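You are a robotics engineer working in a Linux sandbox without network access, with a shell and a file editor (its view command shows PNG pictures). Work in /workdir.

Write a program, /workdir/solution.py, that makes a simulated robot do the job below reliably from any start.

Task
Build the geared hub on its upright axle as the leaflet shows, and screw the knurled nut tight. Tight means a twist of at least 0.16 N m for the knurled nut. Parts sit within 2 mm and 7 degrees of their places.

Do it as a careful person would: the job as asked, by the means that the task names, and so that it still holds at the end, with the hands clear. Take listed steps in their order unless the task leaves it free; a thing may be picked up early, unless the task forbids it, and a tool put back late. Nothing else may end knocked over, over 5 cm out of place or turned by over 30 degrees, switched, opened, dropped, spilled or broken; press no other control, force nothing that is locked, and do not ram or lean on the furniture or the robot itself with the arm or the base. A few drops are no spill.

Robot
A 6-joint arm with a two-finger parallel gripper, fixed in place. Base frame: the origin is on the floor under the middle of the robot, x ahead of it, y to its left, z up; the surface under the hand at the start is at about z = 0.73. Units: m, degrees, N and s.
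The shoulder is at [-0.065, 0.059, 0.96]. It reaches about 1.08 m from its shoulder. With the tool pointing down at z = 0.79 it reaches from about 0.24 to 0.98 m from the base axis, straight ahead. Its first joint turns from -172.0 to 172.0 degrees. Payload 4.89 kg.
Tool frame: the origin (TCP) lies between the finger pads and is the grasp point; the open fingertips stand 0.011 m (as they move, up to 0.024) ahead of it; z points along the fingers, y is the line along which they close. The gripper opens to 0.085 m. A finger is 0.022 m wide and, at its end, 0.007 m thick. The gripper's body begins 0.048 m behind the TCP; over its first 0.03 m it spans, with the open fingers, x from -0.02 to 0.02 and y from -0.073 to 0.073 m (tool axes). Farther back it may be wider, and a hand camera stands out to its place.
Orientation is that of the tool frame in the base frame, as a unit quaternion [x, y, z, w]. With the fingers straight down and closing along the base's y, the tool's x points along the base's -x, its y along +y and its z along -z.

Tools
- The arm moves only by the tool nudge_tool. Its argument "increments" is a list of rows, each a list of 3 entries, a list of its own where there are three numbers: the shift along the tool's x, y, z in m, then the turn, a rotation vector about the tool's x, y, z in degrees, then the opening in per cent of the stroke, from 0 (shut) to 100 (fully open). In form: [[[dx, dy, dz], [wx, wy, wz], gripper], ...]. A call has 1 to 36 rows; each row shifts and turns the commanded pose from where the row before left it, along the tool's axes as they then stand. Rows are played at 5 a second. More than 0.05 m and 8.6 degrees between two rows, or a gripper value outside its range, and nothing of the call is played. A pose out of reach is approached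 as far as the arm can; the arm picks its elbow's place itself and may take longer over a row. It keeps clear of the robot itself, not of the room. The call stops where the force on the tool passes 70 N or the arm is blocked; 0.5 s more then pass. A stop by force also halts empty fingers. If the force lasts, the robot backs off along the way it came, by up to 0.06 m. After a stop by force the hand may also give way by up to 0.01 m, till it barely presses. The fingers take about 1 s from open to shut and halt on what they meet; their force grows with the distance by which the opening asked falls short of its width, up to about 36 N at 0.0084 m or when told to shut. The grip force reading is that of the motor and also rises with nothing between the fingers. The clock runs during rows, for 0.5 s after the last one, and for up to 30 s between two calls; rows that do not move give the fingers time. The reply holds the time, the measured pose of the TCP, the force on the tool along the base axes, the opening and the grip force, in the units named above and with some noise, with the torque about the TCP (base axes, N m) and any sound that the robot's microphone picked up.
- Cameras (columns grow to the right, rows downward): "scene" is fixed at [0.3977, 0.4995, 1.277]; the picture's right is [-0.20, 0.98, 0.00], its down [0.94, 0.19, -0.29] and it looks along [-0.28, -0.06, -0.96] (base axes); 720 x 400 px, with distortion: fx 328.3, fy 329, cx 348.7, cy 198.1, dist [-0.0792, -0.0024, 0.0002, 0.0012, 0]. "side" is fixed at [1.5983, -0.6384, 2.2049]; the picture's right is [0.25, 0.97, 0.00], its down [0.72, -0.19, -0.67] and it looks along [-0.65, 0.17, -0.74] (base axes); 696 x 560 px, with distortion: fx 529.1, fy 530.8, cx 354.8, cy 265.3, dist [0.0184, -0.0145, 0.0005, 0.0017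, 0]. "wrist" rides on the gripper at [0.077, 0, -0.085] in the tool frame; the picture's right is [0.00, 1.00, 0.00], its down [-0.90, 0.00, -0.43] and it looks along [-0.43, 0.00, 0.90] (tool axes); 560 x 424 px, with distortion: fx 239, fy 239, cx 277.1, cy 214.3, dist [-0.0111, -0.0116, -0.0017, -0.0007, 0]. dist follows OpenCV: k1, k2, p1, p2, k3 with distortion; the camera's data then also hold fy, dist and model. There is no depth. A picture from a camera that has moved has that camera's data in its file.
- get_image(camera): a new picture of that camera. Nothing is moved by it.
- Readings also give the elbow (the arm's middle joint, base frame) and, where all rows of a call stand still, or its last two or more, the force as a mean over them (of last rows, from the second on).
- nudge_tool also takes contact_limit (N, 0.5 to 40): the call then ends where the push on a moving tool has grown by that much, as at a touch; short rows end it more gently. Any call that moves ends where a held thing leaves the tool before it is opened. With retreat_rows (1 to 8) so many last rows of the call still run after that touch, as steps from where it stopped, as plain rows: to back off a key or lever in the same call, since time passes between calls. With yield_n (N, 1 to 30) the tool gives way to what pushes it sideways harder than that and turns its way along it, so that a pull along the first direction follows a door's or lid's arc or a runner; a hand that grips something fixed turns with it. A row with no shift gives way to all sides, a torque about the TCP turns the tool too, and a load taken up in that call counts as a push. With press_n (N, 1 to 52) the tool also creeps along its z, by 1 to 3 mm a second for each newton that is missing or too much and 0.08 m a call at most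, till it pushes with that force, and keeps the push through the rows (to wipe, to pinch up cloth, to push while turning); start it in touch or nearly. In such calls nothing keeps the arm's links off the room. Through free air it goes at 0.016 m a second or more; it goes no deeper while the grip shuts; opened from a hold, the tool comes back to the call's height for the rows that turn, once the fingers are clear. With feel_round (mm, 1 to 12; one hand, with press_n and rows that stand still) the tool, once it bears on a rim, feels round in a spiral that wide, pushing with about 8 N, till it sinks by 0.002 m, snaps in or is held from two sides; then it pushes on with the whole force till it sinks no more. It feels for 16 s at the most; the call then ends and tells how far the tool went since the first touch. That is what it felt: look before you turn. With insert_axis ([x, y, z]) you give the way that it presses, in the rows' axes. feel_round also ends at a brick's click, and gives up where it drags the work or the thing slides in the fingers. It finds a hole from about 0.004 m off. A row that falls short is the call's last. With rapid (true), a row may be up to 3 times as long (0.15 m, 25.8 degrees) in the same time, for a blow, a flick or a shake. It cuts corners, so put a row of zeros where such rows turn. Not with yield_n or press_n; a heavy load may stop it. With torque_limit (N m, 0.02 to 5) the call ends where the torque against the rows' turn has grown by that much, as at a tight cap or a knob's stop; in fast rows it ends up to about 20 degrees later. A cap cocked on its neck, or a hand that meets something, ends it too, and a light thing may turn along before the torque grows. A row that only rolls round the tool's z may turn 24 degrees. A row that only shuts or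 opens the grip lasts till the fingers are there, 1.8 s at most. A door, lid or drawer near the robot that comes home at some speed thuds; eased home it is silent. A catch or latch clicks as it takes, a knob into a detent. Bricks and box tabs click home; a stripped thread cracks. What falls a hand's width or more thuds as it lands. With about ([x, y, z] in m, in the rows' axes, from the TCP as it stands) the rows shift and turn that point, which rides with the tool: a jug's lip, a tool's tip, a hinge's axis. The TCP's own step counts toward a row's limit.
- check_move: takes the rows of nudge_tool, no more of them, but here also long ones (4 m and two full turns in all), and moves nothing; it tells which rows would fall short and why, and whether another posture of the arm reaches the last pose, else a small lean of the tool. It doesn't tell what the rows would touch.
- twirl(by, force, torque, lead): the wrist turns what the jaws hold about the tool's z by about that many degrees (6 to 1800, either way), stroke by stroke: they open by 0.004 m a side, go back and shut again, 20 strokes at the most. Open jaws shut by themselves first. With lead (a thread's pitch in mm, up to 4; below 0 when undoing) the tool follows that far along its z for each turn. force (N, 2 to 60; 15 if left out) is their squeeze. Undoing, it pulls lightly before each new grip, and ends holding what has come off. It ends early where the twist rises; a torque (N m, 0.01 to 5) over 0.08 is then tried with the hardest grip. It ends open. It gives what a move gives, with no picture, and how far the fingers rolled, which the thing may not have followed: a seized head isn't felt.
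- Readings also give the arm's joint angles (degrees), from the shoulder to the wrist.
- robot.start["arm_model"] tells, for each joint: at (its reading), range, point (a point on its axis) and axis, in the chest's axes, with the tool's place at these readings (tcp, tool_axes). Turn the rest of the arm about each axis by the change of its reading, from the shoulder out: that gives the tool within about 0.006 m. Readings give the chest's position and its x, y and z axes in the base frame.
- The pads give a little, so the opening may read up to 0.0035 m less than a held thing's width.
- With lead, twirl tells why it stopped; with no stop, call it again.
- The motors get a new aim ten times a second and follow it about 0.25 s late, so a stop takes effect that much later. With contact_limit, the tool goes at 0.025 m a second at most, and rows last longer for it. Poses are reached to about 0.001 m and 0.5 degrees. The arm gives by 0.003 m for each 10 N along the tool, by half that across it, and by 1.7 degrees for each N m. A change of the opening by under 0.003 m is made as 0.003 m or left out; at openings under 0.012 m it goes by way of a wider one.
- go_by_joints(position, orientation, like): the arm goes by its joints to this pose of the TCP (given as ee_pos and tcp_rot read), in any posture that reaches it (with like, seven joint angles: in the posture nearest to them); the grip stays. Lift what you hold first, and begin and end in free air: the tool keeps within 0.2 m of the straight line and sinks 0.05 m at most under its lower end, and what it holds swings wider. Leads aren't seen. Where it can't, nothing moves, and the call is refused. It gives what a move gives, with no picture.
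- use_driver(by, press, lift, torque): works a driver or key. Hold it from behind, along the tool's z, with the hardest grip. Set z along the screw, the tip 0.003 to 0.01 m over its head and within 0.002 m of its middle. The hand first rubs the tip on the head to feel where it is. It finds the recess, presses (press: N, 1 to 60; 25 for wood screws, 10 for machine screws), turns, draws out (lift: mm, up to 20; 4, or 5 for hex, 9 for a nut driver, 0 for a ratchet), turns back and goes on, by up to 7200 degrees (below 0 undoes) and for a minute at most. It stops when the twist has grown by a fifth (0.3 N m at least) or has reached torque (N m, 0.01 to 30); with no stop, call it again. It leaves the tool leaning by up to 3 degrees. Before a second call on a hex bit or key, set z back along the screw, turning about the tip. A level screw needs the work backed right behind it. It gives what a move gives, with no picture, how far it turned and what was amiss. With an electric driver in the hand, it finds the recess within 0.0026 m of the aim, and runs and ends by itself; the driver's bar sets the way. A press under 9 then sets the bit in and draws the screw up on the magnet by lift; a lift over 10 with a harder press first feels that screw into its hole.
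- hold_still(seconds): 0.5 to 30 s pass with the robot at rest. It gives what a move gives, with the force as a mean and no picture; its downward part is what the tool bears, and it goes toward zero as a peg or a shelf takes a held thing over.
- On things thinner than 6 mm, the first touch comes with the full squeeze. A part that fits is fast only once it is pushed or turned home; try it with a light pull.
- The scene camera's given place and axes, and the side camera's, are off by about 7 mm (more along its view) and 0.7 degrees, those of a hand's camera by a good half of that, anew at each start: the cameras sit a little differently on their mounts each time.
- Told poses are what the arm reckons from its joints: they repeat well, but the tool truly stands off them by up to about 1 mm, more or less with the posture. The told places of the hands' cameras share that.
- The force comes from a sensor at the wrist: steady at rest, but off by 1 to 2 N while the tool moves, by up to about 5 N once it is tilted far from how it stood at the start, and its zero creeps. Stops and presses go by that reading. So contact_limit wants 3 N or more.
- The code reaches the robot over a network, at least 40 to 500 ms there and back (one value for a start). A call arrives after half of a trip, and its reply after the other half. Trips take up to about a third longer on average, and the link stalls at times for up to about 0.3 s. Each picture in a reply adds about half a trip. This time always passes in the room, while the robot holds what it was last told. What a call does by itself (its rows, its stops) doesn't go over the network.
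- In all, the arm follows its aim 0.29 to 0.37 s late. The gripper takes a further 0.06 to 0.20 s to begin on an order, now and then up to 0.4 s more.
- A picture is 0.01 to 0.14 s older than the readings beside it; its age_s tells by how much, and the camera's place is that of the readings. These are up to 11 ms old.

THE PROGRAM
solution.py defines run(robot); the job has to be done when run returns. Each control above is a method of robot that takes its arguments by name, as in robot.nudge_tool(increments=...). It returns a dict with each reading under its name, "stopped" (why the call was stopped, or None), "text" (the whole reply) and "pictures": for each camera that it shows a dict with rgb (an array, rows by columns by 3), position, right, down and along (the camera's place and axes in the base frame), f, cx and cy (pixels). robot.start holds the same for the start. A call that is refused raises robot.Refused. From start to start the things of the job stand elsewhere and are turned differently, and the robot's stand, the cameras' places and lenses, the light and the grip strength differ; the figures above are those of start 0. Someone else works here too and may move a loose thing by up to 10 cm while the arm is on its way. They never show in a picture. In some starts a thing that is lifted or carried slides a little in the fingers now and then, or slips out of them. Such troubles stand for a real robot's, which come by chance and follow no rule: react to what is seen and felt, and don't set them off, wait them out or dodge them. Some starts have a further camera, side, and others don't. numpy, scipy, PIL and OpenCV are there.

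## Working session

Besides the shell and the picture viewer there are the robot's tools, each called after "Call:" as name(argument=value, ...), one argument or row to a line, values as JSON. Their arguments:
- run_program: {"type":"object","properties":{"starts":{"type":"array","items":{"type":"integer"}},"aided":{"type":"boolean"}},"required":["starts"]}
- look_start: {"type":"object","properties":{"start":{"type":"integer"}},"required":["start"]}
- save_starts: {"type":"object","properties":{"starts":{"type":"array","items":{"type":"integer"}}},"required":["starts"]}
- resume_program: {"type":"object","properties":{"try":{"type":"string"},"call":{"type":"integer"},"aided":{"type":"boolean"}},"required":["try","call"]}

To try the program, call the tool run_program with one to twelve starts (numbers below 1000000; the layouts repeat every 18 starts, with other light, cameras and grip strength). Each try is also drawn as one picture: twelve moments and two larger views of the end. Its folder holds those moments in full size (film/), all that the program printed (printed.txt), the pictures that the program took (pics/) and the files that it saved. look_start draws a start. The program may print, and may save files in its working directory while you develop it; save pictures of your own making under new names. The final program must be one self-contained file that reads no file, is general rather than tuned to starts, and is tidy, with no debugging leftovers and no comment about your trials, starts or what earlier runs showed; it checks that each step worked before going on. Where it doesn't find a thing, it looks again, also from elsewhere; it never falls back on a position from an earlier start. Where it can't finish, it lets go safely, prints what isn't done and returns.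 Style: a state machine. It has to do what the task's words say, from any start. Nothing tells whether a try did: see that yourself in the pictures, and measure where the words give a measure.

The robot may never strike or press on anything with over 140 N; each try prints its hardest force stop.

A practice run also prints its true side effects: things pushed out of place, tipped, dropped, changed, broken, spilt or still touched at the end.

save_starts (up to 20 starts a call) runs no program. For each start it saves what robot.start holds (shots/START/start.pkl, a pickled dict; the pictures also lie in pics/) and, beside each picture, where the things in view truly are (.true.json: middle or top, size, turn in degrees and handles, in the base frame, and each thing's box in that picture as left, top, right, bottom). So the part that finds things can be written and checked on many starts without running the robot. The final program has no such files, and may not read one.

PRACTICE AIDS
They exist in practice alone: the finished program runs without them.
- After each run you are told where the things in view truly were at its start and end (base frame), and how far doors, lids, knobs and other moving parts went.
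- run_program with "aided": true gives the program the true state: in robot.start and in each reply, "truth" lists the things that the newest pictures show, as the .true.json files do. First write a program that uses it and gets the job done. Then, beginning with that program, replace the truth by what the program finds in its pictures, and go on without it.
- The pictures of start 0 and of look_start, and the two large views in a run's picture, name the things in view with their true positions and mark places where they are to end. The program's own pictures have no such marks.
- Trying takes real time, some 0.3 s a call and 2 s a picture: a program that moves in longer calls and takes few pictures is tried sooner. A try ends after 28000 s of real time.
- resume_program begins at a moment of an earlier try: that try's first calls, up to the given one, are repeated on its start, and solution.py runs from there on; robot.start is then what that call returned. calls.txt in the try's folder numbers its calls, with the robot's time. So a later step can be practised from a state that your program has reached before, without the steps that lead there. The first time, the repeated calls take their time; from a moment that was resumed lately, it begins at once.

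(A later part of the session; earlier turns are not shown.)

```bash
cd /workdir && cat src/d_parts.py src/e_search.py
```

```text
# ---------------------------------------------------------------------------- the parts

TOP, NEAR, FAR = 90, 0, 180
PLANET_ORBIT = 16.0


def holes(radius):
    """Points and tangents on the rim of one planet hole."""
    ring = heading(np.arange(0, 360, 30))
    return PLANET_ORBIT * X + radius * ring, np.cross(UP, ring)


def arm():
    """Points and tangents on the outline of one arm of the clutch."""
    sides = [(x, y, 0) for x in (11.8, 13.2, 14.6) for y in (-2.4, 2.4)]
    return vec(*sides, (16.9, -0.7, 0), (16.9, 0.7, 0)), vec(*[X] * 6, Y, Y)


def tooth():
    """Points and tangents on the flanks of one tooth of a planet gear."""
    return vec((8, -0.75, 0), (8, 0.75, 0)), heading(vec(15, -15))


@dataclass(eq=False)
class Kind:
    """What one kind of part looks like, how it is held and where it belongs.

    Its frame lies in its middle, with z along its axis; depths count from its top.
    """
    name: str
    radius: float
    height: float
    colour: str
    face: tuple             # radius and depth at which that colour shows
    rims: list              # radius, depth and elevation of the side from which a rim shows
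    width: float            # between the fingers
    depth: float            # of the fingertips
    seat: float             # height of its underside on the axle
    entry: float = AXLE_TOP  # height of its underside where it first has to fit
    shoulder: float = 0.0   # depth at which it grows wider than the fingers' place
    walls: list = ()        # radius and depth of points on its silhouette
    fold: int = 0           # number of holes, arms or teeth
    pattern: tuple = ()     # their radius, that of the plain face, their depth, sign (holes +1)
    marks: tuple = ()       # the outline of one of them
    phase: float = 0.0      # their direction on the axle
    yaw_step: float = 15.0  # between the directions from which it may be gripped
    tilt: float = 0.0       # of the hand
    side: float = 0.0       # the part's place across the finger pads
    press: float = 0.0      # opening with which a press fit is pushed home
    release: float = 0.0    # height over its seat at which the fingers let it go
    sure: float = 0.45      # evidence needed in close views
    count: int = 1
    stand: float = 0.0      # radius of the stand on which it is laid out
    rolls: bool = False

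    def __post_init__(self):
        rows = []
        for radius, depth, elevation in self.rims:
            out = heading(np.linspace(0, 360, int(10 + 1.5 * radius), endpoint=False))
            up, level = heading(elevation)[[1, 0]]
            rows.append([radius * out - depth * UP, np.cross(UP, out), level * out + up * UP])
        self.plain = sum(len(row[0]) for row in rows)
        for k in range(self.fold if self.marks else 0):
            points, tangents = (m @ rotation(-360 * k / self.fold * UP) for m in self.marks)
            rows.append([points, tangents, 0 * points + UP])
        self.points, self.tangents, self.normals = map(np.concatenate, zip(*rows))
        self.points += self.height / 2 * UP
        shape = [(self.width / 2, 0), (self.radius, self.shoulder),
                 (self.radius, self.height), (2, self.height)]
        self.body = np.concatenate([self.circle(radius, depth, 16) for radius, depth in shape])

    @property
    def opening(self):
        """The opening with which the fingers come to it and leave it."""
        return self.width + (8 if self.count > 1 else 12)

    def circle(self, radius, depth, count):
        return radius * heading(np.arange(count) * 360 / count) + (self.height / 2 - depth) * UP

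    def edges(self, pose, view, marked=False, stride=1):
        """Pixels, normals and visibility of its edges, for one pose or a stack of them."""
        used, eye = slice(0, None if marked else self.plain, stride), view.camera.p
        if self.rolls:
            from_behind = ((eye - pose.p) * pose.axis).sum(-1) < 0
            pose = Pose(pose.p, pose.R * np.where(from_behind[..., None, None], [1, -1, -1], 1))
        points, tangents = pose.placed(self.points[used]), pose.turned(self.tangents[used])
        own_eye = ((eye - pose.p)[..., None, :] @ pose.R)[..., 0, :]
        visible = own_eye @ self.normals[used].T > (self.points * self.normals).sum(1)[used] + 5
        if self.walls:
            radii, depths = vec(*[(s * r, d) for r, d in self.walls for s in (-1, 1)]).T[..., None]
            axis = pose.axis[..., None, :]
            across = np.cross(axis, unit(eye - pose.p)[..., None, :])
            sides = pose.p[..., None, :] + (self.height / 2 - depths) * axis + radii * unit(across)
            points = np.concatenate([points, sides], -2)
            tangents = np.concatenate([tangents, axis + 0 * sides], -2)
            visible = np.concatenate([visible, length(across + 0 * sides) > 0.3], -1)
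        return *view.edge(points, tangents), visible & in_sight(points, eye) if stride == 1 else visible


RED = Kind("red bearing", 15, 7, "red", (12.2, 0),
           [(15, 0, TOP), (13.2, 0, TOP), (11.2, 0, TOP), (9.2, 0, TOP)],
           width=30, depth=7, seat=26, entry=57, tilt=-25, side=-6, press=20.5, release=19, stand=12)
CAGE = Kind("planet cage", 27.5, 14, "steel", (25, 10),
            [(22.4, 0, TOP), (9.5, 0, TOP), (27.5, 10, 20), (22.3, 10, NEAR)],
            width=44.5, depth=6.5, seat=33, entry=57, shoulder=10, tilt=-25, side=-6,
            fold=4, pattern=(16, 20.5, 0, 1), marks=holes(3.1))
PIN = Kind("planet pin", 2.45, 24, "steel", (0.7, 0), [(2.3, 0, TOP)],
           walls=[(2.45, d) for d in range(2, 23, 2)],
           width=4.9, depth=9, seat=39, entry=47, side=-7, sure=0.35, count=4, rolls=True)
GEAR = Kind("planet gear", 8.8, 10, "brass", (5, 0),
            [(2.45, 0, TOP), (2.5, 0, TOP), (8.3, 0, TOP), (8.4, 9.5, NEAR)],
            walls=[(8.6, d) for d in (2, 4, 6, 8)],
            width=15.2, depth=7.5, seat=47, entry=63, side=-6.5, sure=0.3, count=4, rolls=True,
            fold=16, pattern=(8.1, 5.2, 0, -1), marks=tooth(), yaw_step=22.5)
PLATE = Kind("cage plate", 22.3, 7, "steel", (20.5, 0),
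             [(22.3, 0, TOP), (9.3, 0, TOP), (22.3, 7, NEAR)],
             width=44.5, depth=5.5, seat=57, entry=63, stand=12,
             fold=4, pattern=(16, 20.5, 0, 1), marks=holes(3.1))
RING = Kind("gear ring", 27.5, 24, "steel", (26.3, 0), [(27.5, 0, TOP), (27.5, 24, NEAR)],
            walls=[(27.5, d) for d in range(4, 22, 4)],
            width=54.7, depth=12, seat=37, entry=64, fold=48, pattern=(24.2, 26.4, 0, -1), phase=3.75)
CLUTCH = Kind("cross clutch", 17, 7, "steel", (7.8, 0), [(10.2, 0, TOP), (5.2, 0, TOP)],
              width=33.8, depth=5.5, seat=64, stand=8.5,
              fold=4, pattern=(14, 7.8, 0, -1), marks=arm(), yaw_step=90)
SHELL = Kind("hub shell", 37.5, 55, "steel", (22, 8.5),
             [(16.9, 0, TOP), (13.3, 0, TOP), (9.8, 4, TOP), (28, 8.5, TOP), (37.5, 16.5, 30),
              (37.5, 51.5, NEAR)],
             width=33.8, depth=7, seat=29.7, entry=64, shoulder=8.5,
             fold=14, pattern=(34.5, 36.3, 16.5, 1), phase=90)
BLUE = Kind("blue bearing", 13, 8, "blue", (9.2, 0),
            [(13, 0, TOP), (10.9, 0, TOP), (7.5, 0, TOP), (5.1, 0, TOP)],
            width=26, depth=5.5, seat=79.5, press=12.5, release=32.5)
COVER = Kind("dust cover", 18, 6, "steel", (11, 0),
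             [(17.7, 0, TOP), (5.3, 0, TOP), (17.9, 4, NEAR), (5.2, 6, FAR)],
             width=36.1, depth=5.5, seat=87.3, stand=10, rolls=True)
SLEEVE = Kind("axle sleeve", 8.4, 9, "steel", (6.8, 0), [(8.3, 0, TOP), (5.2, 0, TOP), (8.3, 9, NEAR)],
              walls=[(8.35, d) for d in (2, 4.5, 7)], width=16.7, depth=7, seat=93.3, rolls=True)
NUT = Kind("knurled nut", 12.8, 10, "steel", (9, 0), [(12.7, 0, TOP), (5.1, 0, TOP), (12.7, 10, NEAR)],
           walls=[(12.7, d) for d in (3, 7)], width=25.5, depth=8, seat=102.3, release=5.7, rolls=True)
LEAFLET = [RED, CAGE, PIN, GEAR, PLATE, RING, CLUTCH, SHELL, BLUE, COVER, SLEEVE, NUT]

# how pins and gears look where they stand in or on something
HOLDER_RADIUS, HOLDER_TOP = 7.6, 9.0
HOLDER_RIMS = [(HOLDER_RADIUS, 15, 45), (HOLDER_RADIUS, 24, NEAR), (3.3, 15, NEAR)]
PIN_IN_HOLDER = replace(PIN, rims=PIN.rims + HOLDER_RIMS, walls=PIN.walls[:6], rolls=False)
EMPTY_HOLE = replace(PIN, rims=[(3.1, 16, TOP)], walls=())
ON_AXLE = {PIN: replace(PIN, walls=PIN.walls[:7]),
           GEAR: replace(GEAR, rims=GEAR.rims[2:] + [(2.3, -6, TOP)],
                         walls=GEAR.walls + [(2.45, -2), (2.45, -4)])}


# ---------------------------------------------------------------------------- finding parts

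# warmth and blush against the board's wood, with their spreads
COLOURS = {"steel": (-0.47, 0.07, 0.17, 0.07), "brass": (0.48, -0.17, 0.3, 0.08),
           "blue": (-1.15, 0.15, 0.3, 0.1), "red": (0.1, 0.32, 0.35, 0.1)}
STAND_TOP = 8.0
WORK_AREA = vec(-445, -215), vec(500, 165)
SIGHT, CLOSE = 340.0, 205.0


@dataclass(eq=False)
class Part:
    kind: Kind
    pose: Pose
    score: float = 0.0


def grid(low, high, step):
    xs, ys = (np.arange(a, b + 1e-6, step) for a, b in zip(low[:2], high[:2]))
    return np.stack(np.meshgrid(xs, ys, [0.0]), -1).reshape(-1, 3)


def upright(places):
    return Pose(places, np.broadcast_to(np.eye(3), (len(places), 3, 3)))


def colour_map(view, name):
    """How well each pixel near an edge matches one of the parts' colours."""
    if name not in view.matches:
        pixels = view.project(grid(BOARD_MIDDLE - BOARD_HALF, BOARD_MIDDLE + BOARD_HALF, 12))
        board = view.sample(view.colour, pixels)[view.shows(pixels)]
        wood = np.median(np.r_[board[board[:, 1] > 0.3], [[5, 0.56, -0.08]] * 9], 0)
        off = (view.colour[..., 1:] - wood[1:] - COLOURS[name][:2]) / COLOURS[name][2:]
        match = 1 / (1 + (off ** 2).sum(-1) ** 2 / 4)
        if name == "brass":
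            match = np.maximum(match, 0.7 * np.clip(8 * (view.colour[..., 0] - wood[0] - 0.1), 0, 1))
        busy = cv2.dilate(cv2.blur(view.tensor[..., 2], (3, 3)), np.ones((17, 17))) > 0.03 ** 2
        view.matches[name] = (match * busy).astype("f4")
    return view.matches[name]


def mean_over(views, poses, measure):
    """Mean over all views of measure(poses, view), which gives values and their weights."""
    total, count = np.zeros((2, len(poses.p)))
    lying = poses.lean > 75
    for view in views:
        sight = view.camera.p - poses.p
        facing = lying | ((unit(sight) * poses.axis).sum(1) > 0.45)
        near = np.flatnonzero(facing & (length(sight) < SIGHT))
        near = near[view.shows(view.project(poses.p[near]))]
        for first in range(0, len(near), 2000):
            batch = near[first:first + 2000]
            value, weight = measure(poses[batch], view)
            total[batch] += value * weight
            count[batch] += weight
    return total / np.maximum(count + 0.03, 0.35)


def pin_contrast(poses, view):
    """How clearly a lying pin, or the top of a standing one, differs from what lies all round it."""
    sight, lying = unit(view.camera.p - poses.p), (poses.lean > 75)[:, None]
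    across = unit(np.cross(poses.axis, sight))
    along = np.where(lying, poses.axis, np.cross(sight, across))
    middle, half = poses.p + ~lying * PIN.height / 2 * UP, lying * (PIN.height / 2 - PIN.radius)
    core = np.stack([middle + share * half * along for share in (-1, -0.3, 0.3, 1)])
    places = core, core - 5 * across, core + 5 * across, core[::3] + [-5 * along, 5 * along]
    inside, left, right, ends = (view.sample(view.colour, view.project(points)) for points in places)
    steps = [length(left - inside).mean(0), length(right - inside).mean(0), *length(ends - inside[::3])]
    return np.minimum(np.min(steps, 0) / 0.35, 1)


def colour_evidence(kind, poses, views):
    """Share of the model's face that has the kind's colour."""
    face = kind.circle(*kind.face, 6)
    core = np.linspace(-0.3, 0.3, 6)[:, None] * kind.height * UP

    def measure(some, view):
        lying = (some.lean > 75)[:, None, None]
        pixels = view.project(some.placed(np.where(lying, core, face) if lying.any() else face))
        seen = view.shows(pixels)
        match = view.sample(colour_map(view, kind.colour), pixels) * seen
        share = match.sum(1) / (seen.sum(1) + 1e-6)
        return share * pin_contrast(some, view) if kind is PIN else share, seen.mean(1)

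    return mean_over(views, poses, measure)


def gear_signs(poses, view):
    """How clearly a standing gear shows its dark bore, or a lying one the stripes of its teeth."""
    bore, face = (view.sample(view.colour, view.project(poses.placed(GEAR.circle(radius, 0, 6))))[..., 0]
                  for radius in (1.4, 4.2))
    dark = np.clip((face.min(1) - bore.max(1)) / 0.6, 0, 1)
    across = unit(np.cross(poses.axis, view.camera.p - poses.p))
    facing = Pose(poses.p, np.stack([np.cross(across, poses.axis), across, poses.axis], -1))
    teeth = facing.placed(vec(*[8 * heading(a) + z * UP for a in range(-45, 46, 10) for z in (-3.5, 0, 3.5)]))
    stripes = view.agreement(*view.edge(teeth, poses.axis[:, None] + 0 * teeth)).mean(1)
    return np.where(poses.lean > 75, stripes, dark)


def edge_evidence(kind, poses, views, marked=False, stride=1):
    """Share of the model's edges that show; less where they run one way or lie on one side."""
    def measure(some, view):
        pixels, normals, visible = kind.edges(some, view, marked, stride)
        seen = visible & view.shows(pixels)
        along = seen * view.agreement(pixels, normals)
        count, lying = seen.sum(1) + 1e-6, some.lean > 75
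        outward = (normals @ [1, 1j]) * np.sign(((pixels - view.project(some.p)[:, None]) * normals).sum(2))
        one_way = abs((along * outward ** 2).sum(1))
        one_side = abs(((along - seen * (along.sum(1) / count)[:, None]) * outward).sum(1))
        bias = np.where(lying | (kind is PIN), one_side * (kind is not GEAR), 0.5 * one_way)
        share = (along.sum(1) - bias) / count
        if kind is GEAR:
            close = lying | (length(view.camera.p - some.p) < CLOSE)
            share[close] = (share[close] + gear_signs(some[close], view)) / 2
        return share, seen.mean(1)

    return mean_over(views, poses, measure)


def evidence(kind, poses, views, marked=False):
    """From 0 to 1: how well the views bear out this kind of part at each pose."""
    return edge_evidence(kind, poses, views, marked) * np.sqrt(colour_evidence(kind, poses, views))


def resting_poses(kind, low, high, step):
    """The ways it can rest in an area: flat, on a stand, against a step, or on its side."""
    places = grid(low, high, step)
    places[:, 2] = ground(places)
    lifts = [0, STAND_TOP] if kind.stand else [0]
    poses = [upright(places + (lift + kind.height / 2) * UP) for lift in lifts]
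    if kind.name == PIN.name:
        return poses
    centres, axes = [], []
    for middle, half, floor, rise in ((BOARD_MIDDLE, BOARD_HALF, BENCH, -BENCH), (0, BASE_HALF, 0, BASE_TOP)):
        for out in heading(np.arange(0, 360, 90)):
            along = np.cross(UP, out)
            span = abs(along[:2]) @ half
            edge = np.r_[middle + out[:2] * half, floor] + np.arange(-span, span, step)[:, None] * along
            for lean in np.arange(12, 70, 3 * step):
                R, (cos, sin, _) = rotation(lean * along), heading(lean)
                foot = min(rise * cos / sin, 2 * kind.radius * cos) * out
                centres.append(edge + foot + R @ (kind.height / 2 * UP - kind.radius * out))
                axes.append(np.broadcast_to(R, (len(edge), 3, 3)))
    leaning = Pose(np.concatenate(centres), np.concatenate(axes))
    poses.append(leaning[((leaning.p[:, :2] > low[:2]) & (leaning.p[:, :2] < high[:2])).all(1)])
    return poses


def lying_poses(kind, views, low, high, step):
    """Poses on its side, wherever its colour shows in an area."""
    places = grid(low, high, step)
    places[:, 2] = ground(places) + kind.width / 2

    def measure(some, view):
        pixels = view.project(some.p[:, None])
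        return view.sample(colour_map(view, kind.colour), pixels)[:, 0], 1.0

    places = places[mean_over(views, upright(places), measure) > 0.5]
    axes = rotation(90 * heading(np.arange(0, 180, 12)))
    return Pose(np.repeat(places, len(axes), 0), np.tile(axes, (len(places), 1, 1)))


def climb(kind, pose, views, spread):
    """The pose nearby with the best evidence; spread holds three shifts and three turns."""
    dice = np.random.default_rng(0)
    for scale in (1.0, 0.6, 0.35, 0.2):
        steps = dice.normal(size=(120, 6)) * spread * scale
        steps[0] = 0
        poses = Pose(pose.p + steps[:, :3], rotation(steps[:, 3:]) @ pose.R)
        scores = evidence(kind, poses, views)
        pose = poses[scores.argmax()]
    return Part(kind, pose, scores.max())


def freedom(pose):
    """The shifts and turns that its way of resting leaves open."""
    if pose.lean < 1:
        return vec(1, 1, 0, 0, 0, 0)
    return vec(1, 1, 0, 0, 0, 4) if pose.lean > 89 else vec(1, 1, 0.8, 3.5, 3.5, 0)


def tumbled_poses(kind, low, high, post, count=60000):
    """Random poses in an area that lean on a post, lie on it or hang round it."""
    middle, (radius, top), dice = vec(*post[:2]), post[2:], np.random.default_rng(0)
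    box = np.clip(middle + (radius + kind.radius) * vec([-1], [1]), low[:2], high[:2])
    places = dice.uniform(*box, (count * (box[0] < box[1]).all(), 2))
    ways, shares, feet = dice.uniform([0, 0, -10], [360, 1, top + 1], (len(places), 3)).T
    leans = 50 * np.sqrt(shares)
    heights = np.maximum(feet, ground(places)) + heading(leans) @ [kind.height / 2, kind.radius, 0]
    return Pose(np.c_[places, heights], rotation(leans[:, None] * heading(ways)))


def best_of(kind, poses, views, number, spacing):
    """The likeliest of these poses, some way apart, each moved to where the evidence is best."""
    colours = colour_evidence(kind, poses, views)
    poses, colours = poses[colours > 0.4], colours[colours > 0.4]
    scores = edge_evidence(kind, poses, views, stride=1 + kind.plain // 40) * np.sqrt(colours)
    found = []
    while len(found) < number and len(scores) and scores.max() > 0.55 * kind.sure:
        pose = poses[scores.argmax()]
        scores[length(poses.p - pose.p) < spacing] = 0
        found.append(climb(kind, pose, views, freedom(pose)))
        found[-1].score -= 0.06 * (pose.lean > 1)
    return found


def masked(views, parts):
    """Copies of the views with these parts taken out."""
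    views = [copy.copy(view) for view in views]
    for view in views:
        near = [part for part in parts if length(part.pose.p - view.camera.p) < SIGHT + 90]
        view.hide(part.pose.placed(part.kind.body) for part in near)
    return views


def candidates(kind, views, area, step, number, taken=()):
    """The likeliest resting places of a kind in an area, leaving out those already taken."""
    views, sets = masked(views, taken), resting_poses(kind, *area, step)
    if kind.rolls:
        sets.append(lying_poses(kind, views, *area, step))
    found = []
    for poses in sets:
        poses = poses[length(poses.p[:, :2]) > SUN_RADIUS + 3]
        for other in taken:
            poses = poses[length((poses.p - other.pose.p)[:, :2]) > other.kind.radius]
        found += best_of(kind, poses, views, number, kind.radius + 5)
    return found


def tumbled_candidates(kind, views, area, posts):
    """The likeliest poses in which a fall may have left it, on or against one of the posts."""
    found = []
    for post in posts:
        poses = tumbled_poses(kind, *area, post)
        for x, y, radius, top in (other for other in posts if other not in AXLE):
            poses = poses[(length(poses.p[:, :2] - [x, y]) > radius) | (poses.p[:, 2] > top)]
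        found += best_of(kind, poses, views, 4, 3.0)
    return [Part(kind, part.pose, part.score - 0.06) for part in found]


def overlap(a, b):
    return length((a.pose.p - b.pose.p)[:2]) < max(a.kind.radius, b.kind.radius, 5) + 4


def apart(parts):
    """The parts that don't overlap an earlier one."""
    kept = []
    for part in parts:
        if not any(overlap(part, other) for other in kept):
            kept.append(part)
    return kept


def with_spin(kind, pose, views):
    """The pose turned about its axis, so that x points at one of its holes, arms or teeth."""
    if not kind.fold:
        return pose
    radius, plain, depth, sign = kind.pattern
    count = max(96, 6 * kind.fold)
    wave, total = np.exp(2j * np.pi * kind.fold * np.arange(count) / count), 0
    for view in views:
        rings = [view.project(pose.placed(kind.circle(r, depth, count))) for r in (radius, plain)]
        seen = view.shows(rings[0]) & view.shows(rings[1])
        if seen.any():
            odd = np.sqrt(length(view.sample(view.colour, rings[0]) - view.sample(view.colour, rings[1])))
            total += sign * ((odd - odd[seen].mean()) * wave)[seen].sum()
    return Pose(pose.p, pose.R @ rotation(np.degrees(np.angle(total)) / kind.fold * UP))


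def refine(kind, pose, views, spread):
    """The pose fitted to the edges. Spread holds how far it may be off: sideways, up, in lean, in yaw."""
    def moved(x):
        return Pose(pose.p + x[:3], rotation(x[3:]) @ pose.R)

    spread = np.add(spread, 1e-3)[[0, 0, 1, 2, 2, 3]]
    x, _ = fit_edges(views, lambda x, view: kind.edges(moved(x), view, True), spread, (2.5, 2.0, 1.5, 1.0))
    return moved(x)


def fitted(part, views):
    """The part with its spin found and its pose fitted to close views."""
    kind, pose = part.kind, with_spin(part.kind, part.pose, views)
    if pose.lean > 89:
        return Part(kind, refine(kind, pose, views, (1, 0.2, 0, 4)), part.score)
    free = refine(kind, pose, views, (2, 2, 12, 3))
    if pose.lean < 1 and free.lean < 32 / len(views):
        pose = refine(kind, pose, views, (1, 0.2, 0.2, 3))
    else:
        pose = refine(kind, with_spin(kind, free, views), views, (1, 1, 6, 4))
    return Part(kind, pose, part.score)


def best_fit(found, views):
    """Of the sightings at the first one's place, that which shows the most detail once it is fitted."""
    def merit(part):
        return evidence(part.kind, part.pose[None], views, marked=True)[0] - 0.05 * (part.pose.lean > 3)

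    return max((fitted(fitted(part, views), views) for part in found[:6] if overlap(part, found[0])), key=merit)


def search_over(kind, seat, views):
    """The likeliest pose of a part that is on its seat or stuck somewhere above it."""
    lifts = np.arange(-1, 1 if kind.count > 1 else kind.entry - kind.seat + 4, 0.5)
    kind = ON_AXLE.get(kind, kind)
    poses = upright(seat.p + lifts[:, None] * UP)
    part = climb(kind, poses[evidence(kind, poses, views).argmax()], views, vec(0.5, 0.5, 0.5, 2, 2, 0))
    return Part(kind, refine(kind, with_spin(kind, part.pose, views), views, (0.3, 1, 3, 3)), part.score)


def carrier_spin(carrier, looks, views):
    """The direction of the cage, from what stands in each of its four places."""
    spins, total = bearing(carrier.R[:, 0]) + np.arange(-15, 15.1, 0.25), 0
    for slot, look in enumerate(looks):
        middle = vec(*carrier.p[:2], look.seat + look.height / 2)
        total += edge_evidence(look, upright(middle + PLANET_ORBIT * heading(spins + 90 * (slot - 1))), views)
    weights = np.maximum(total - 0.75 * total.max(), 1e-9)
    return weights @ spins / weights.sum()


def slide_in_hand(kind, held, view):
    """How far a held part seems to have slid along the pads, and the evidence for that."""
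    slides = np.arange(-7, 7.1, 0.25)
    poses = Pose(held.p + slides[:, None] * X, np.broadcast_to(held.R, (len(slides), 3, 3)))
    scores = evidence(kind, view.tool @ poses, [view])
    best = (scores * (1 - 0.03 * abs(slides))).argmax()
    return slides[best], scores[best]
```

```bash
cd /workdir && cat src/g_plan.py src/f_arm.py src/c_fixture.py
```

```text
# ---------------------------------------------------------------------------- planning

WIDE_BERTH, TIGHT_BERTH = 14.0, 1.5
FACING_LEAFLET = 90.0
MOST_TILTS = -55.0, 40.0


def shortfall(points, posts, margin):
    """How far the points must rise to clear the fixture, its neighbours and the posts.

    Posts are upright cylinders: x, y, radius and top. Points may be a stack of sets.
    """
    x, y = points[..., 0], points[..., 1]
    leaflet = np.where(abs(x) < 300, np.minimum(2 * (y + margin - 148), 260), BENCH)
    neighbours = np.interp(margin - x, [455, 456, 477, 478, 560, 561], [BENCH, 30, 30, 115, 115, 400])
    top = np.maximum(ground(points, margin), np.maximum(leaflet, neighbours))
    for px, py, radius, height in posts:
        top = np.where((x - px) ** 2 + (y - py) ** 2 < (radius + margin) ** 2, np.maximum(top, height), top)
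    return (top + margin * 0.7 - points[..., 2]).max(-1)


def post_of(part):
    points = part.pose.placed(part.kind.body)
    return *part.pose.p[:2], length((points - part.pose.p)[:, :2]).max(), points[:, 2].max()


def level_tilt(kind, held):
    """The tilt of the hand at which the held part stands upright."""
    tilt = np.degrees(np.arctan2(-held.axis[0], -held.axis[2]))
    return wrap(tilt, 180) if kind.rolls else tilt


def grip_at(part, yaw, tilt, side, shift, hand, posts):
    """The deepest grip in this direction that clears all, and the length that the pads bite."""
    kind, pose = part.kind, part.pose
    axes, tip = pointing(yaw, tilt), fingertip(kind.width)
    anchor = pose.p + (kind.height / 2 - kind.depth) * pose.axis if pose.lean < 75 else pose.p - 3 * UP
    tool = Pose(anchor + shift * heading(yaw) - axes @ [side, 0, tip], axes)
    corners = (pose.inverse() @ tool).placed(vec((-PAD_HALF, 0, tip), (PAD_HALF, 0, tip)))
    too_deep = kind.height / 2 - corners[:, 2].min() - (kind.shoulder or np.inf) + 1
    tool = tool.raised(max(0, too_deep, shortfall(tool.placed(hand), posts, TIGHT_BERTH)))
    line = (tool.inverse() @ pose).placed(np.linspace(-0.5, 0.5, 41)[:, None] * kind.height * UP)
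    return tool, kind.height * ((abs(line[:, 0]) < PAD_HALF - 0.5) & (line[:, 2] < tip - 0.3)).mean()


def plan_grip(arm, part, posts, facing, for_axle):
    """The best pose of the tool for gripping a part, facing about this way, or None.

    For the axle, only the kind's own grip will do; else any from which it can be set upright.
    """
    kind, pose = part.kind, part.pose
    hand = np.r_[hand_points(kind.width), hand_points(kind.opening)]
    slender = kind.name == PIN.name
    posts = [post for post in posts if length(pose.p[:2] - post[:2]) < 300]
    if pose.lean < 8:
        yaws = bearing(pose.R[:, 0]) - kind.phase + np.arange(0, 360, kind.yaw_step)
        tilts, shifts = (-25, -12, 0, 12, 25), (-5, 0, 5)
    else:
        yaws = bearing(pose.axis) + vec(0, 180)
        tilts, shifts = np.arange(MOST_TILTS[0], MOST_TILTS[1], 5), np.arange(-12, 13, 2)
    best, lowest = None, np.inf
    for yaw, tilt, shift in itertools.product(yaws, *(([kind.tilt], [0]) if for_axle else (tilts, shifts))):
        side = kind.side if for_axle else np.clip(tilt / 4, -6, 6)
        tool, bite = grip_at(part, yaw, tilt, side, shift, hand, posts)
        if bite < (1.1 if slender else 3.2) or not (arm.reaches(tool) and arm.reaches(tool.raised(35))):
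            continue
        crowding = shortfall(tool.raised(kind.height).placed(hand), posts, 6.0)
        cost = abs(wrap(yaw - facing)) / 60 - min(bite, 7) + 0.2 * np.clip(crowding, 0, 10)
        if not for_axle:
            held = tool.inverse() @ pose
            needed = level_tilt(kind, held)
            righted = Pose(np.zeros(3), pointing(0, np.clip(needed, *MOST_TILTS)))
            askew = abs(needed - np.clip(needed, *MOST_TILTS))
            fall = (righted @ held).placed(kind.body)[:, 2].min() - righted.placed(hand)[:, 2].min()
            cost += (abs(tilt) + abs(needed)) / 25 + abs(shift) / 8 + askew * (1 if slender else 0.1)
            cost += 0.4 * max(0, fall + 3 * slender)
        if cost < lowest:
            best, lowest = tool, cost
    return best


def plan_setting(arm, kind, held, target, yaws, posts):
    """The pose of the tool that stands the held part on a target, facing the best of these ways."""
    needed = level_tilt(kind, held)
    hand, options = hand_points(kind.opening), []
    for order, yaw in enumerate(yaws):
        axes = pointing(yaw, np.clip(needed, *MOST_TILTS))
        part = Pose(np.zeros(3), axes) @ held
        foot = part.p - part.axis * np.sign(part.axis[2]) * kind.height / 2
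        foot[2] = part.placed(kind.body)[:, 2].min()
        tool = Pose(target - foot, axes)
        reached = arm.reaches(tool) and arm.reaches(tool.raised(AXLE_TOP + 25 - target[2]))
        crowding = max(0, shortfall(tool.raised(15).placed(hand), posts, WIDE_BERTH))
        options.append((order + crowding + 1e3 * (not reached), tool))
    return min(options, key=lambda option: option[0])[1]


def plan_view(arm, point, yaw, posts, distance=55.0):
    """A pose with the open hand over a point and the camera facing about this way."""
    hand, options = hand_points(FULL_OPENING), []
    for turn, tilt in itertools.product((0, -20, 20, -45, 45, -70, 70), (0, 15, 30)):
        axes = pointing(yaw + turn, tilt)
        tool = Pose(point - axes @ [0, 0, distance], axes)
        rise = max(0, shortfall(tool.placed(hand), posts, WIDE_BERTH))
        near = arm.within_reach(tool.raised(rise))
        cost = rise + 0.5 * abs(turn) + tilt + length((near.p - tool.p)[:2]) + 1e3 * (not arm.reaches(near))
        options.append((cost, near))
        if cost < 10:
            break
    return min(options, key=lambda option: option[0])[1]


def plan_spot(arm, near, posts):
    """A roomy place on the board, well within reach."""
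    places = grid(BOARD_MIDDLE - BOARD_HALF + 55, BOARD_MIDDLE + BOARD_HALF - [55, 90], 10)
    room = length(np.maximum(abs(places[:, :2]) - BASE_HALF, 0))
    for x, y, radius, top in posts:
        room = np.minimum(room, length(places[:, :2] - [x, y]) - radius - top / 3)
    spare = vec(*[arm.posture(Pose(place + 80 * UP, pointing(0)))[0] for place in places])
    cost = length(places - near) / 12 - np.minimum(room, 60) - np.minimum(spare, 70)
    return places[cost.argmin()]


def plan_route(arm, goal, points, posts, floor):
    """Rows that rise from the tool's pose, pass over all obstacles and come down on the goal."""
    start = arm.tool
    path = [start] + arm.line(start, goal, ROW_SHIFT * 0.75)
    placed = np.stack([pose.placed(points) for pose in path])
    rise = shortfall(placed, posts, WIDE_BERTH)
    if length((goal.p - start.p)[:2]) > 60:
        rise = np.maximum(rise, floor + 8 - placed[..., 2].min(-1))
    heights = vec(*[pose.p[2] for pose in path])
    distance = np.maximum(abs(np.subtract.outer(*[np.arange(len(path))] * 2)) - 1, 0)
    safe = np.maximum(heights, (heights + rise - 22 * distance).max(1))
    over = [pose.raised(z - pose.p[2]) for pose, z in zip(path, safe)]
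    over[1:-1] = [arm.within_reach(pose) for pose in over[1:-1]]
    corners = [start] + over[:1] * 2 * int(safe[0] > heights[0] + 3) + over[1:]
    corners += [over[-1]] * int(safe[-1] > heights[-1] + 3) + [goal]
    return [pose for a, b in zip(corners, corners[1:]) for pose in arm.line(a, b)]


# ---------------------------------------------------------------------------- the arm

ARM_SPAN, ARM_OFFSET, WRIST_LINK, HAND_LINK = 817.0, 134.0, 100.0, 242.0
MOST_ROWS, ROW_SHIFT, ROW_TURN = 36, 45.0, 8.0
TOUCH, PUSH_STEP, GIVE = 5.0, 2.5, 0.15


class Dropped(Exception):
    """The held part has left the fingers."""


class Blocked(Exception):
    """A move did not get to its end."""


class Arm:
    """Moves, readings and pictures, all in the frame of the fixture."""

    def __init__(self, robot):
        self.robot, self.reading = robot, robot.start
        self.site, self.mount = Pose(np.zeros(3)), CAMERA
        self.shoulder = 1e3 * np.add(robot.start["chest position"], robot.start["arm_model"]["point"][0])
        self.stroke, self.held_width = 100.0, None
        self.biases = []
        self.first_view = self.view_of(robot.start["pictures"]["wrist"])

    @property
    def tool(self):
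        place = 1e3 * vec(*self.reading["ee_pos"]) + np.mean(self.biases, 0)
        return self.site.inverse() @ Pose(place, Rotation.from_quat(self.reading["tcp_rot"]).as_matrix())

    @property
    def opening(self):
        return max(1e3 * self.reading["gripper_width"], 0.0)

    @property
    def force(self):
        return self.site.R.T @ self.reading["force"]

    def look(self):
        self.follow([self.tool])
        return self.view_of(self.robot.get_image(camera="wrist")["pictures"]["wrist"])

    def view_of(self, picture):
        """Also notes how far the told place of the tool differs from that of its camera."""
        axes = np.column_stack([picture["right"], picture["down"], picture["along"]])
        camera = Pose(1e3 * vec(*picture["position"]), Rotation.from_matrix(axes).as_matrix())
        tool = camera @ CAMERA.inverse()
        self.biases.append(tool.p - 1e3 * vec(*self.reading["ee_pos"]))
        return View(picture, self.site.inverse() @ tool, self.mount, self.opening)

    def scene_aim(self, height):
        """Where the scene camera's axis meets a level plane, in the robot's frame."""
        camera = self.robot.start["pictures"]["scene"]
        eye, along = 1e3 * vec(*camera["position"]), vec(*camera["along"])
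        return eye + along * (height - eye[2]) / min(along[2], -0.05)

    def posture(self, tool):
        """For a pose of the tool: the reach to spare, and the angles of the first and last joint."""
        tool = self.site @ tool
        wrist = tool.p - HAND_LINK * tool.axis - self.shoulder
        swing = bearing(wrist) - np.degrees(np.arcsin(min(ARM_OFFSET / length(wrist[:2]), 1)))
        across = heading(swing + 90)
        outward = unit(np.cross(tool.axis, across))
        spare = ARM_SPAN - length(wrist - ARM_OFFSET * across - WRIST_LINK * outward)
        return spare, swing, np.degrees(np.arctan2(-outward @ tool.R[:, 1], -outward @ tool.R[:, 0]))

    def reaches(self, tool):
        spare, _, roll = self.posture(tool)
        return spare > 9 and abs(roll) < 170

    def within_reach(self, tool):
        """The pose, drawn towards the robot if the arm is too short for it."""
        home = (self.site.inverse() @ Pose(self.shoulder)).p
        for _ in range(60):
            if self.posture(tool)[0] < 10:
                tool = Pose(tool.p + 4 * unit((home - tool.p) * [1, 1, 0]), tool.R)
        return tool

    def line(self, start, goal, step=ROW_SHIFT):
        """Poses from start to goal, a row apart, turning the way that the last joint can."""
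        ends = []
        for pose in (start, goal):
            yaw, tilt = yaw_and_tilt(pose.R)
            ahead = self.posture(pose)[1] - bearing(self.site.R[:, 0])
            ends.append(np.r_[pose.p, ahead + wrap(yaw - ahead), tilt])
        change = ends[1] - ends[0]
        rows = max(length(change[:3]) / step, length(change[3:]) / ROW_TURN, 1)
        path = np.linspace(*ends, int(np.ceil(rows)) + 1)[1:]
        return [Pose(row[:3], pointing(*row[3:])) for row in path]

    def follow(self, poses, **limits):
        """Plays the poses as rows. True if all were played, False if a touch ended them."""
        while poses:
            rows = []
            for last, pose in zip([self.tool] + poses, poses[:MOST_ROWS]):
                step = last.inverse() @ pose
                turn = Rotation.from_matrix(step.R).as_rotvec(degrees=True)
                rows.append([(step.p / 1e3).tolist(), turn.tolist(), self.stroke])
            self.reading = self.robot.nudge_tool(increments=rows, **limits)
            self.check_hold()
            stop = self.reading["stopped"]
            if not stop:
                poses = poses[MOST_ROWS:]
            elif "left the tool" in stop:
                nearest = np.argmin([length(pose.p - self.tool.p) for pose in poses[:MOST_ROWS]])
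                poses = [self.tool] * 3 + self.line(self.tool, poses[nearest]) + poses[nearest + 1:]
            elif limits:
                return False
            else:
                raise Blocked(stop)
        return True

    def check_hold(self):
        if self.held_width and self.opening < self.held_width - min(3.0, self.held_width / 2):
            self.held_width = None
            raise Dropped()

    def move(self, goal, step=ROW_SHIFT, **limits):
        return self.follow(self.line(self.tool, goal, step), **limits)

    def lift(self, by, step=15.0, **limits):
        """Moves straight up or down, leaving all else as it is."""
        heights = np.linspace(0, by, 2 + int(abs(by) / step))[1:]
        return self.follow([self.tool.raised(z) for z in heights], **limits)

    def sink_to(self, height, limit=TOUCH):
        """Goes straight down to a height, unless it meets something. True if it got there."""
        return self.lift(height - self.tool.p[2], 5.0, contact_limit=limit)

    def settle(self, goal):
        """Comes down on the goal in steps that each halve its sideways error. False at a touch."""
        free = self.move(goal.raised(9), 5.0, contact_limit=TOUCH)
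        for left in (3, 2, 1):
            tool, off = self.tool, goal.p - self.tool.p
            over = Pose(tool.p + off * [0.5, 0.5, 0] * (length(off[:2]) > 0.25), tool.R)
            steps = [over.raised(off[2] / left / k) for k in (2, 1)]
            free = free and self.follow(steps, contact_limit=TOUCH)
        return free

    def set_opening(self, opening):
        self.held_width, self.stroke = None, float(np.clip(100 * opening / FULL_OPENING, 0, 100))
        self.reading = self.robot.nudge_tool(increments=[[[0, 0, 0], [0, 0, 0], self.stroke]] * 2)

    def grip(self):
        self.set_opening(0)
        self.held_width = self.opening if self.opening > 2 else None

    def bear_down(self, height, most):
        """Pushes down in short steps that give way sideways, to a height or up to a force.

        Close above that height, two steps without headway end it too. It ends with the load taken off.
        """
        rest, opening, aim, levels = self.force, self.opening, self.tool.p, [np.inf] * 2
        while self.tool.p[2] > height and self.opening < opening + 4:
            load = self.force - rest
            levels.append(self.tool.p[2])
            stalled = levels[-3] - levels[-1] < 0.9 and levels[-1] < height + 3
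            if stalled or load[2] > most or levels[-1] - aim[2] > most:
                break
            step = np.r_[np.clip(GIVE * load[:2], -0.8, 0.8), -PUSH_STEP]
            self.follow([Pose(self.tool.p + step, self.tool.R)] * 3)
            aim = aim + step
        self.follow([Pose(2 * self.tool.p - aim, self.tool.R)] * 2)

    def twirl(self, **options):
        self.held_width = None
        self.reading = self.robot.twirl(**options)
        self.stroke = float(np.clip(100 * self.opening / FULL_OPENING, 0, 100))
        return self.reading["text"]


# ---------------------------------------------------------------------------- the fixture

BASE_HALF, BASE_TOP = vec(75, 50), 13.0
BOARD_MIDDLE, BOARD_HALF, BENCH = vec(0, -20), vec(400, 155), -12.0
SHAFT_RADIUS, AXLE_TOP, SUN_RADIUS, SUN_TOP = 4.75, 115.0, 9.0, 57.0
AXLE = [(0, 0, SHAFT_RADIUS, AXLE_TOP), (0, 0, SUN_RADIUS, SUN_TOP)]  # as posts: x, y, radius and top


def within(points, middle, half):
    return (abs(points[..., 0] - middle[0]) < half[0]) & (abs(points[..., 1] - middle[1]) < half[1])


def ground(points, margin=0.0):
    """Height of the base plate, the board or the bench under these points."""
    board = np.where(within(points, BOARD_MIDDLE, BOARD_HALF + margin), 0.0, BENCH)
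    return np.where(within(points, (0, 0), BASE_HALF + margin), BASE_TOP, board)


def in_sight(points, eye):
    """False for points that the board or the axle hides from the eye."""
    ray, height = eye - points, points[..., 2]
    sunk = (height < -1) & within(points - ray * (points / (ray + 1e-9))[..., 2:], BOARD_MIDDLE, BOARD_HALF)
    share = -(points * ray)[..., :2].sum(-1) / ((ray ** 2)[..., :2].sum(-1) + 1e-9)
    nearest = points + share[..., None] * ray
    past = length(nearest[..., :2])
    shaft = (past < SHAFT_RADIUS + 1) & (nearest[..., 2] < AXLE_TOP + 8)
    sun = (past < SUN_RADIUS + 0.5) & (nearest[..., 2] < SUN_TOP + 12) & (height < SUN_TOP)
    return ~sunk & ~((shaft | sun) & (share > 0))


def find_base(view, height):
    """The pose of the fixture, from the axle's green base plate lying near this height."""
    colour = cv2.GaussianBlur(view.colour, (0, 0), 1.5)
    for limit in (-0.09, -0.07, -0.11, -0.13, -0.05):
        green = ((colour[..., 2] < limit) & (colour[..., 1] < 0.15) & (view.free > 0)).astype(np.uint8)
        green = cv2.morphologyEx(green, cv2.MORPH_OPEN, np.ones((3, 3)))
        green = cv2.morphologyEx(green, cv2.MORPH_CLOSE, np.ones((7, 7)))
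        for contour in cv2.findContours(green, cv2.RETR_EXTERNAL, cv2.CHAIN_APPROX_NONE)[0]:
            if cv2.contourArea(contour) < 600:
                continue
            outline = view.on_level(contour, height)[:, :2].astype("f4")
            middle, size, angle = cv2.minAreaRect(outline)
            if size[0] < size[1]:
                size, angle = size[::-1], angle + 90
            if max(abs(size / BASE_HALF / 2 - 1)) > 0.13 or cv2.contourArea(outline) < 0.8 * np.prod(size):
                continue
            angle += 180 * (heading(angle + 90)[:2] @ middle < 0)
            fixture = Pose(vec(*middle, height - BASE_TOP), rotation(angle * UP))
            around = view.project(fixture.placed(heading(np.arange(0, 360, 10)) * [105, 80, 0]))
            if np.median(view.sample(colour, around)[:, 1]) > 0.25:
                return fixture
    return None


def fixture_edges(camera):
    """Points, tangents and visibility of the base plate's rim and the shaft's two sides."""
    points, tangents, visible = [], [], []
    for normal in heading(np.arange(0, 360, 90)):
        along = np.cross(UP, normal)
        out, half = abs(normal[:2]) @ BASE_HALF, abs(along[:2]) @ BASE_HALF
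        points += [normal * out + along * s * half + BASE_TOP * UP for s in np.linspace(-0.9, 0.9, 30)]
        tangents += [along] * 30
        visible += [camera @ normal < out - 8] * 30
    distance = length(camera[:2])
    for sign in (-1, 1):
        side = heading(bearing(camera) + sign * np.degrees(np.arccos(min(SHAFT_RADIUS / distance, 1))))
        points += [SHAFT_RADIUS * side + z * UP for z in np.linspace(62, 96, 20)]
        tangents += [UP] * 20
        visible += [distance > 40] * 20
    return np.array(points), np.array(tangents), np.array(visible)


def calibrate(views):
    """Corrections of the fixture's frame and of the camera's mount, and how well they fit."""
    def poses(x):
        return Pose(x[:3], rotation(x[3] * UP)), Pose(x[4:7], rotation(x[7:]))

    def edges(x, view):
        fixture, slip = poses(x)
        tool, mount = view.tool, view.mount
        points, tangents, visible = fixture_edges((tool @ mount).p)
        view.tool, view.mount = fixture.inverse() @ tool, mount @ slip
        pixels, normals = view.edge(points, tangents)
        view.tool, view.mount = tool, mount
        return pixels, normals, visible

    x, match = fit_edges(views, edges, vec(10, 10, 5, 3, 3, 3, 3, 0.4, 0.4, 0.4), (14, 9, 5, 3, 2, 1.5))
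    return *poses(x), match
```

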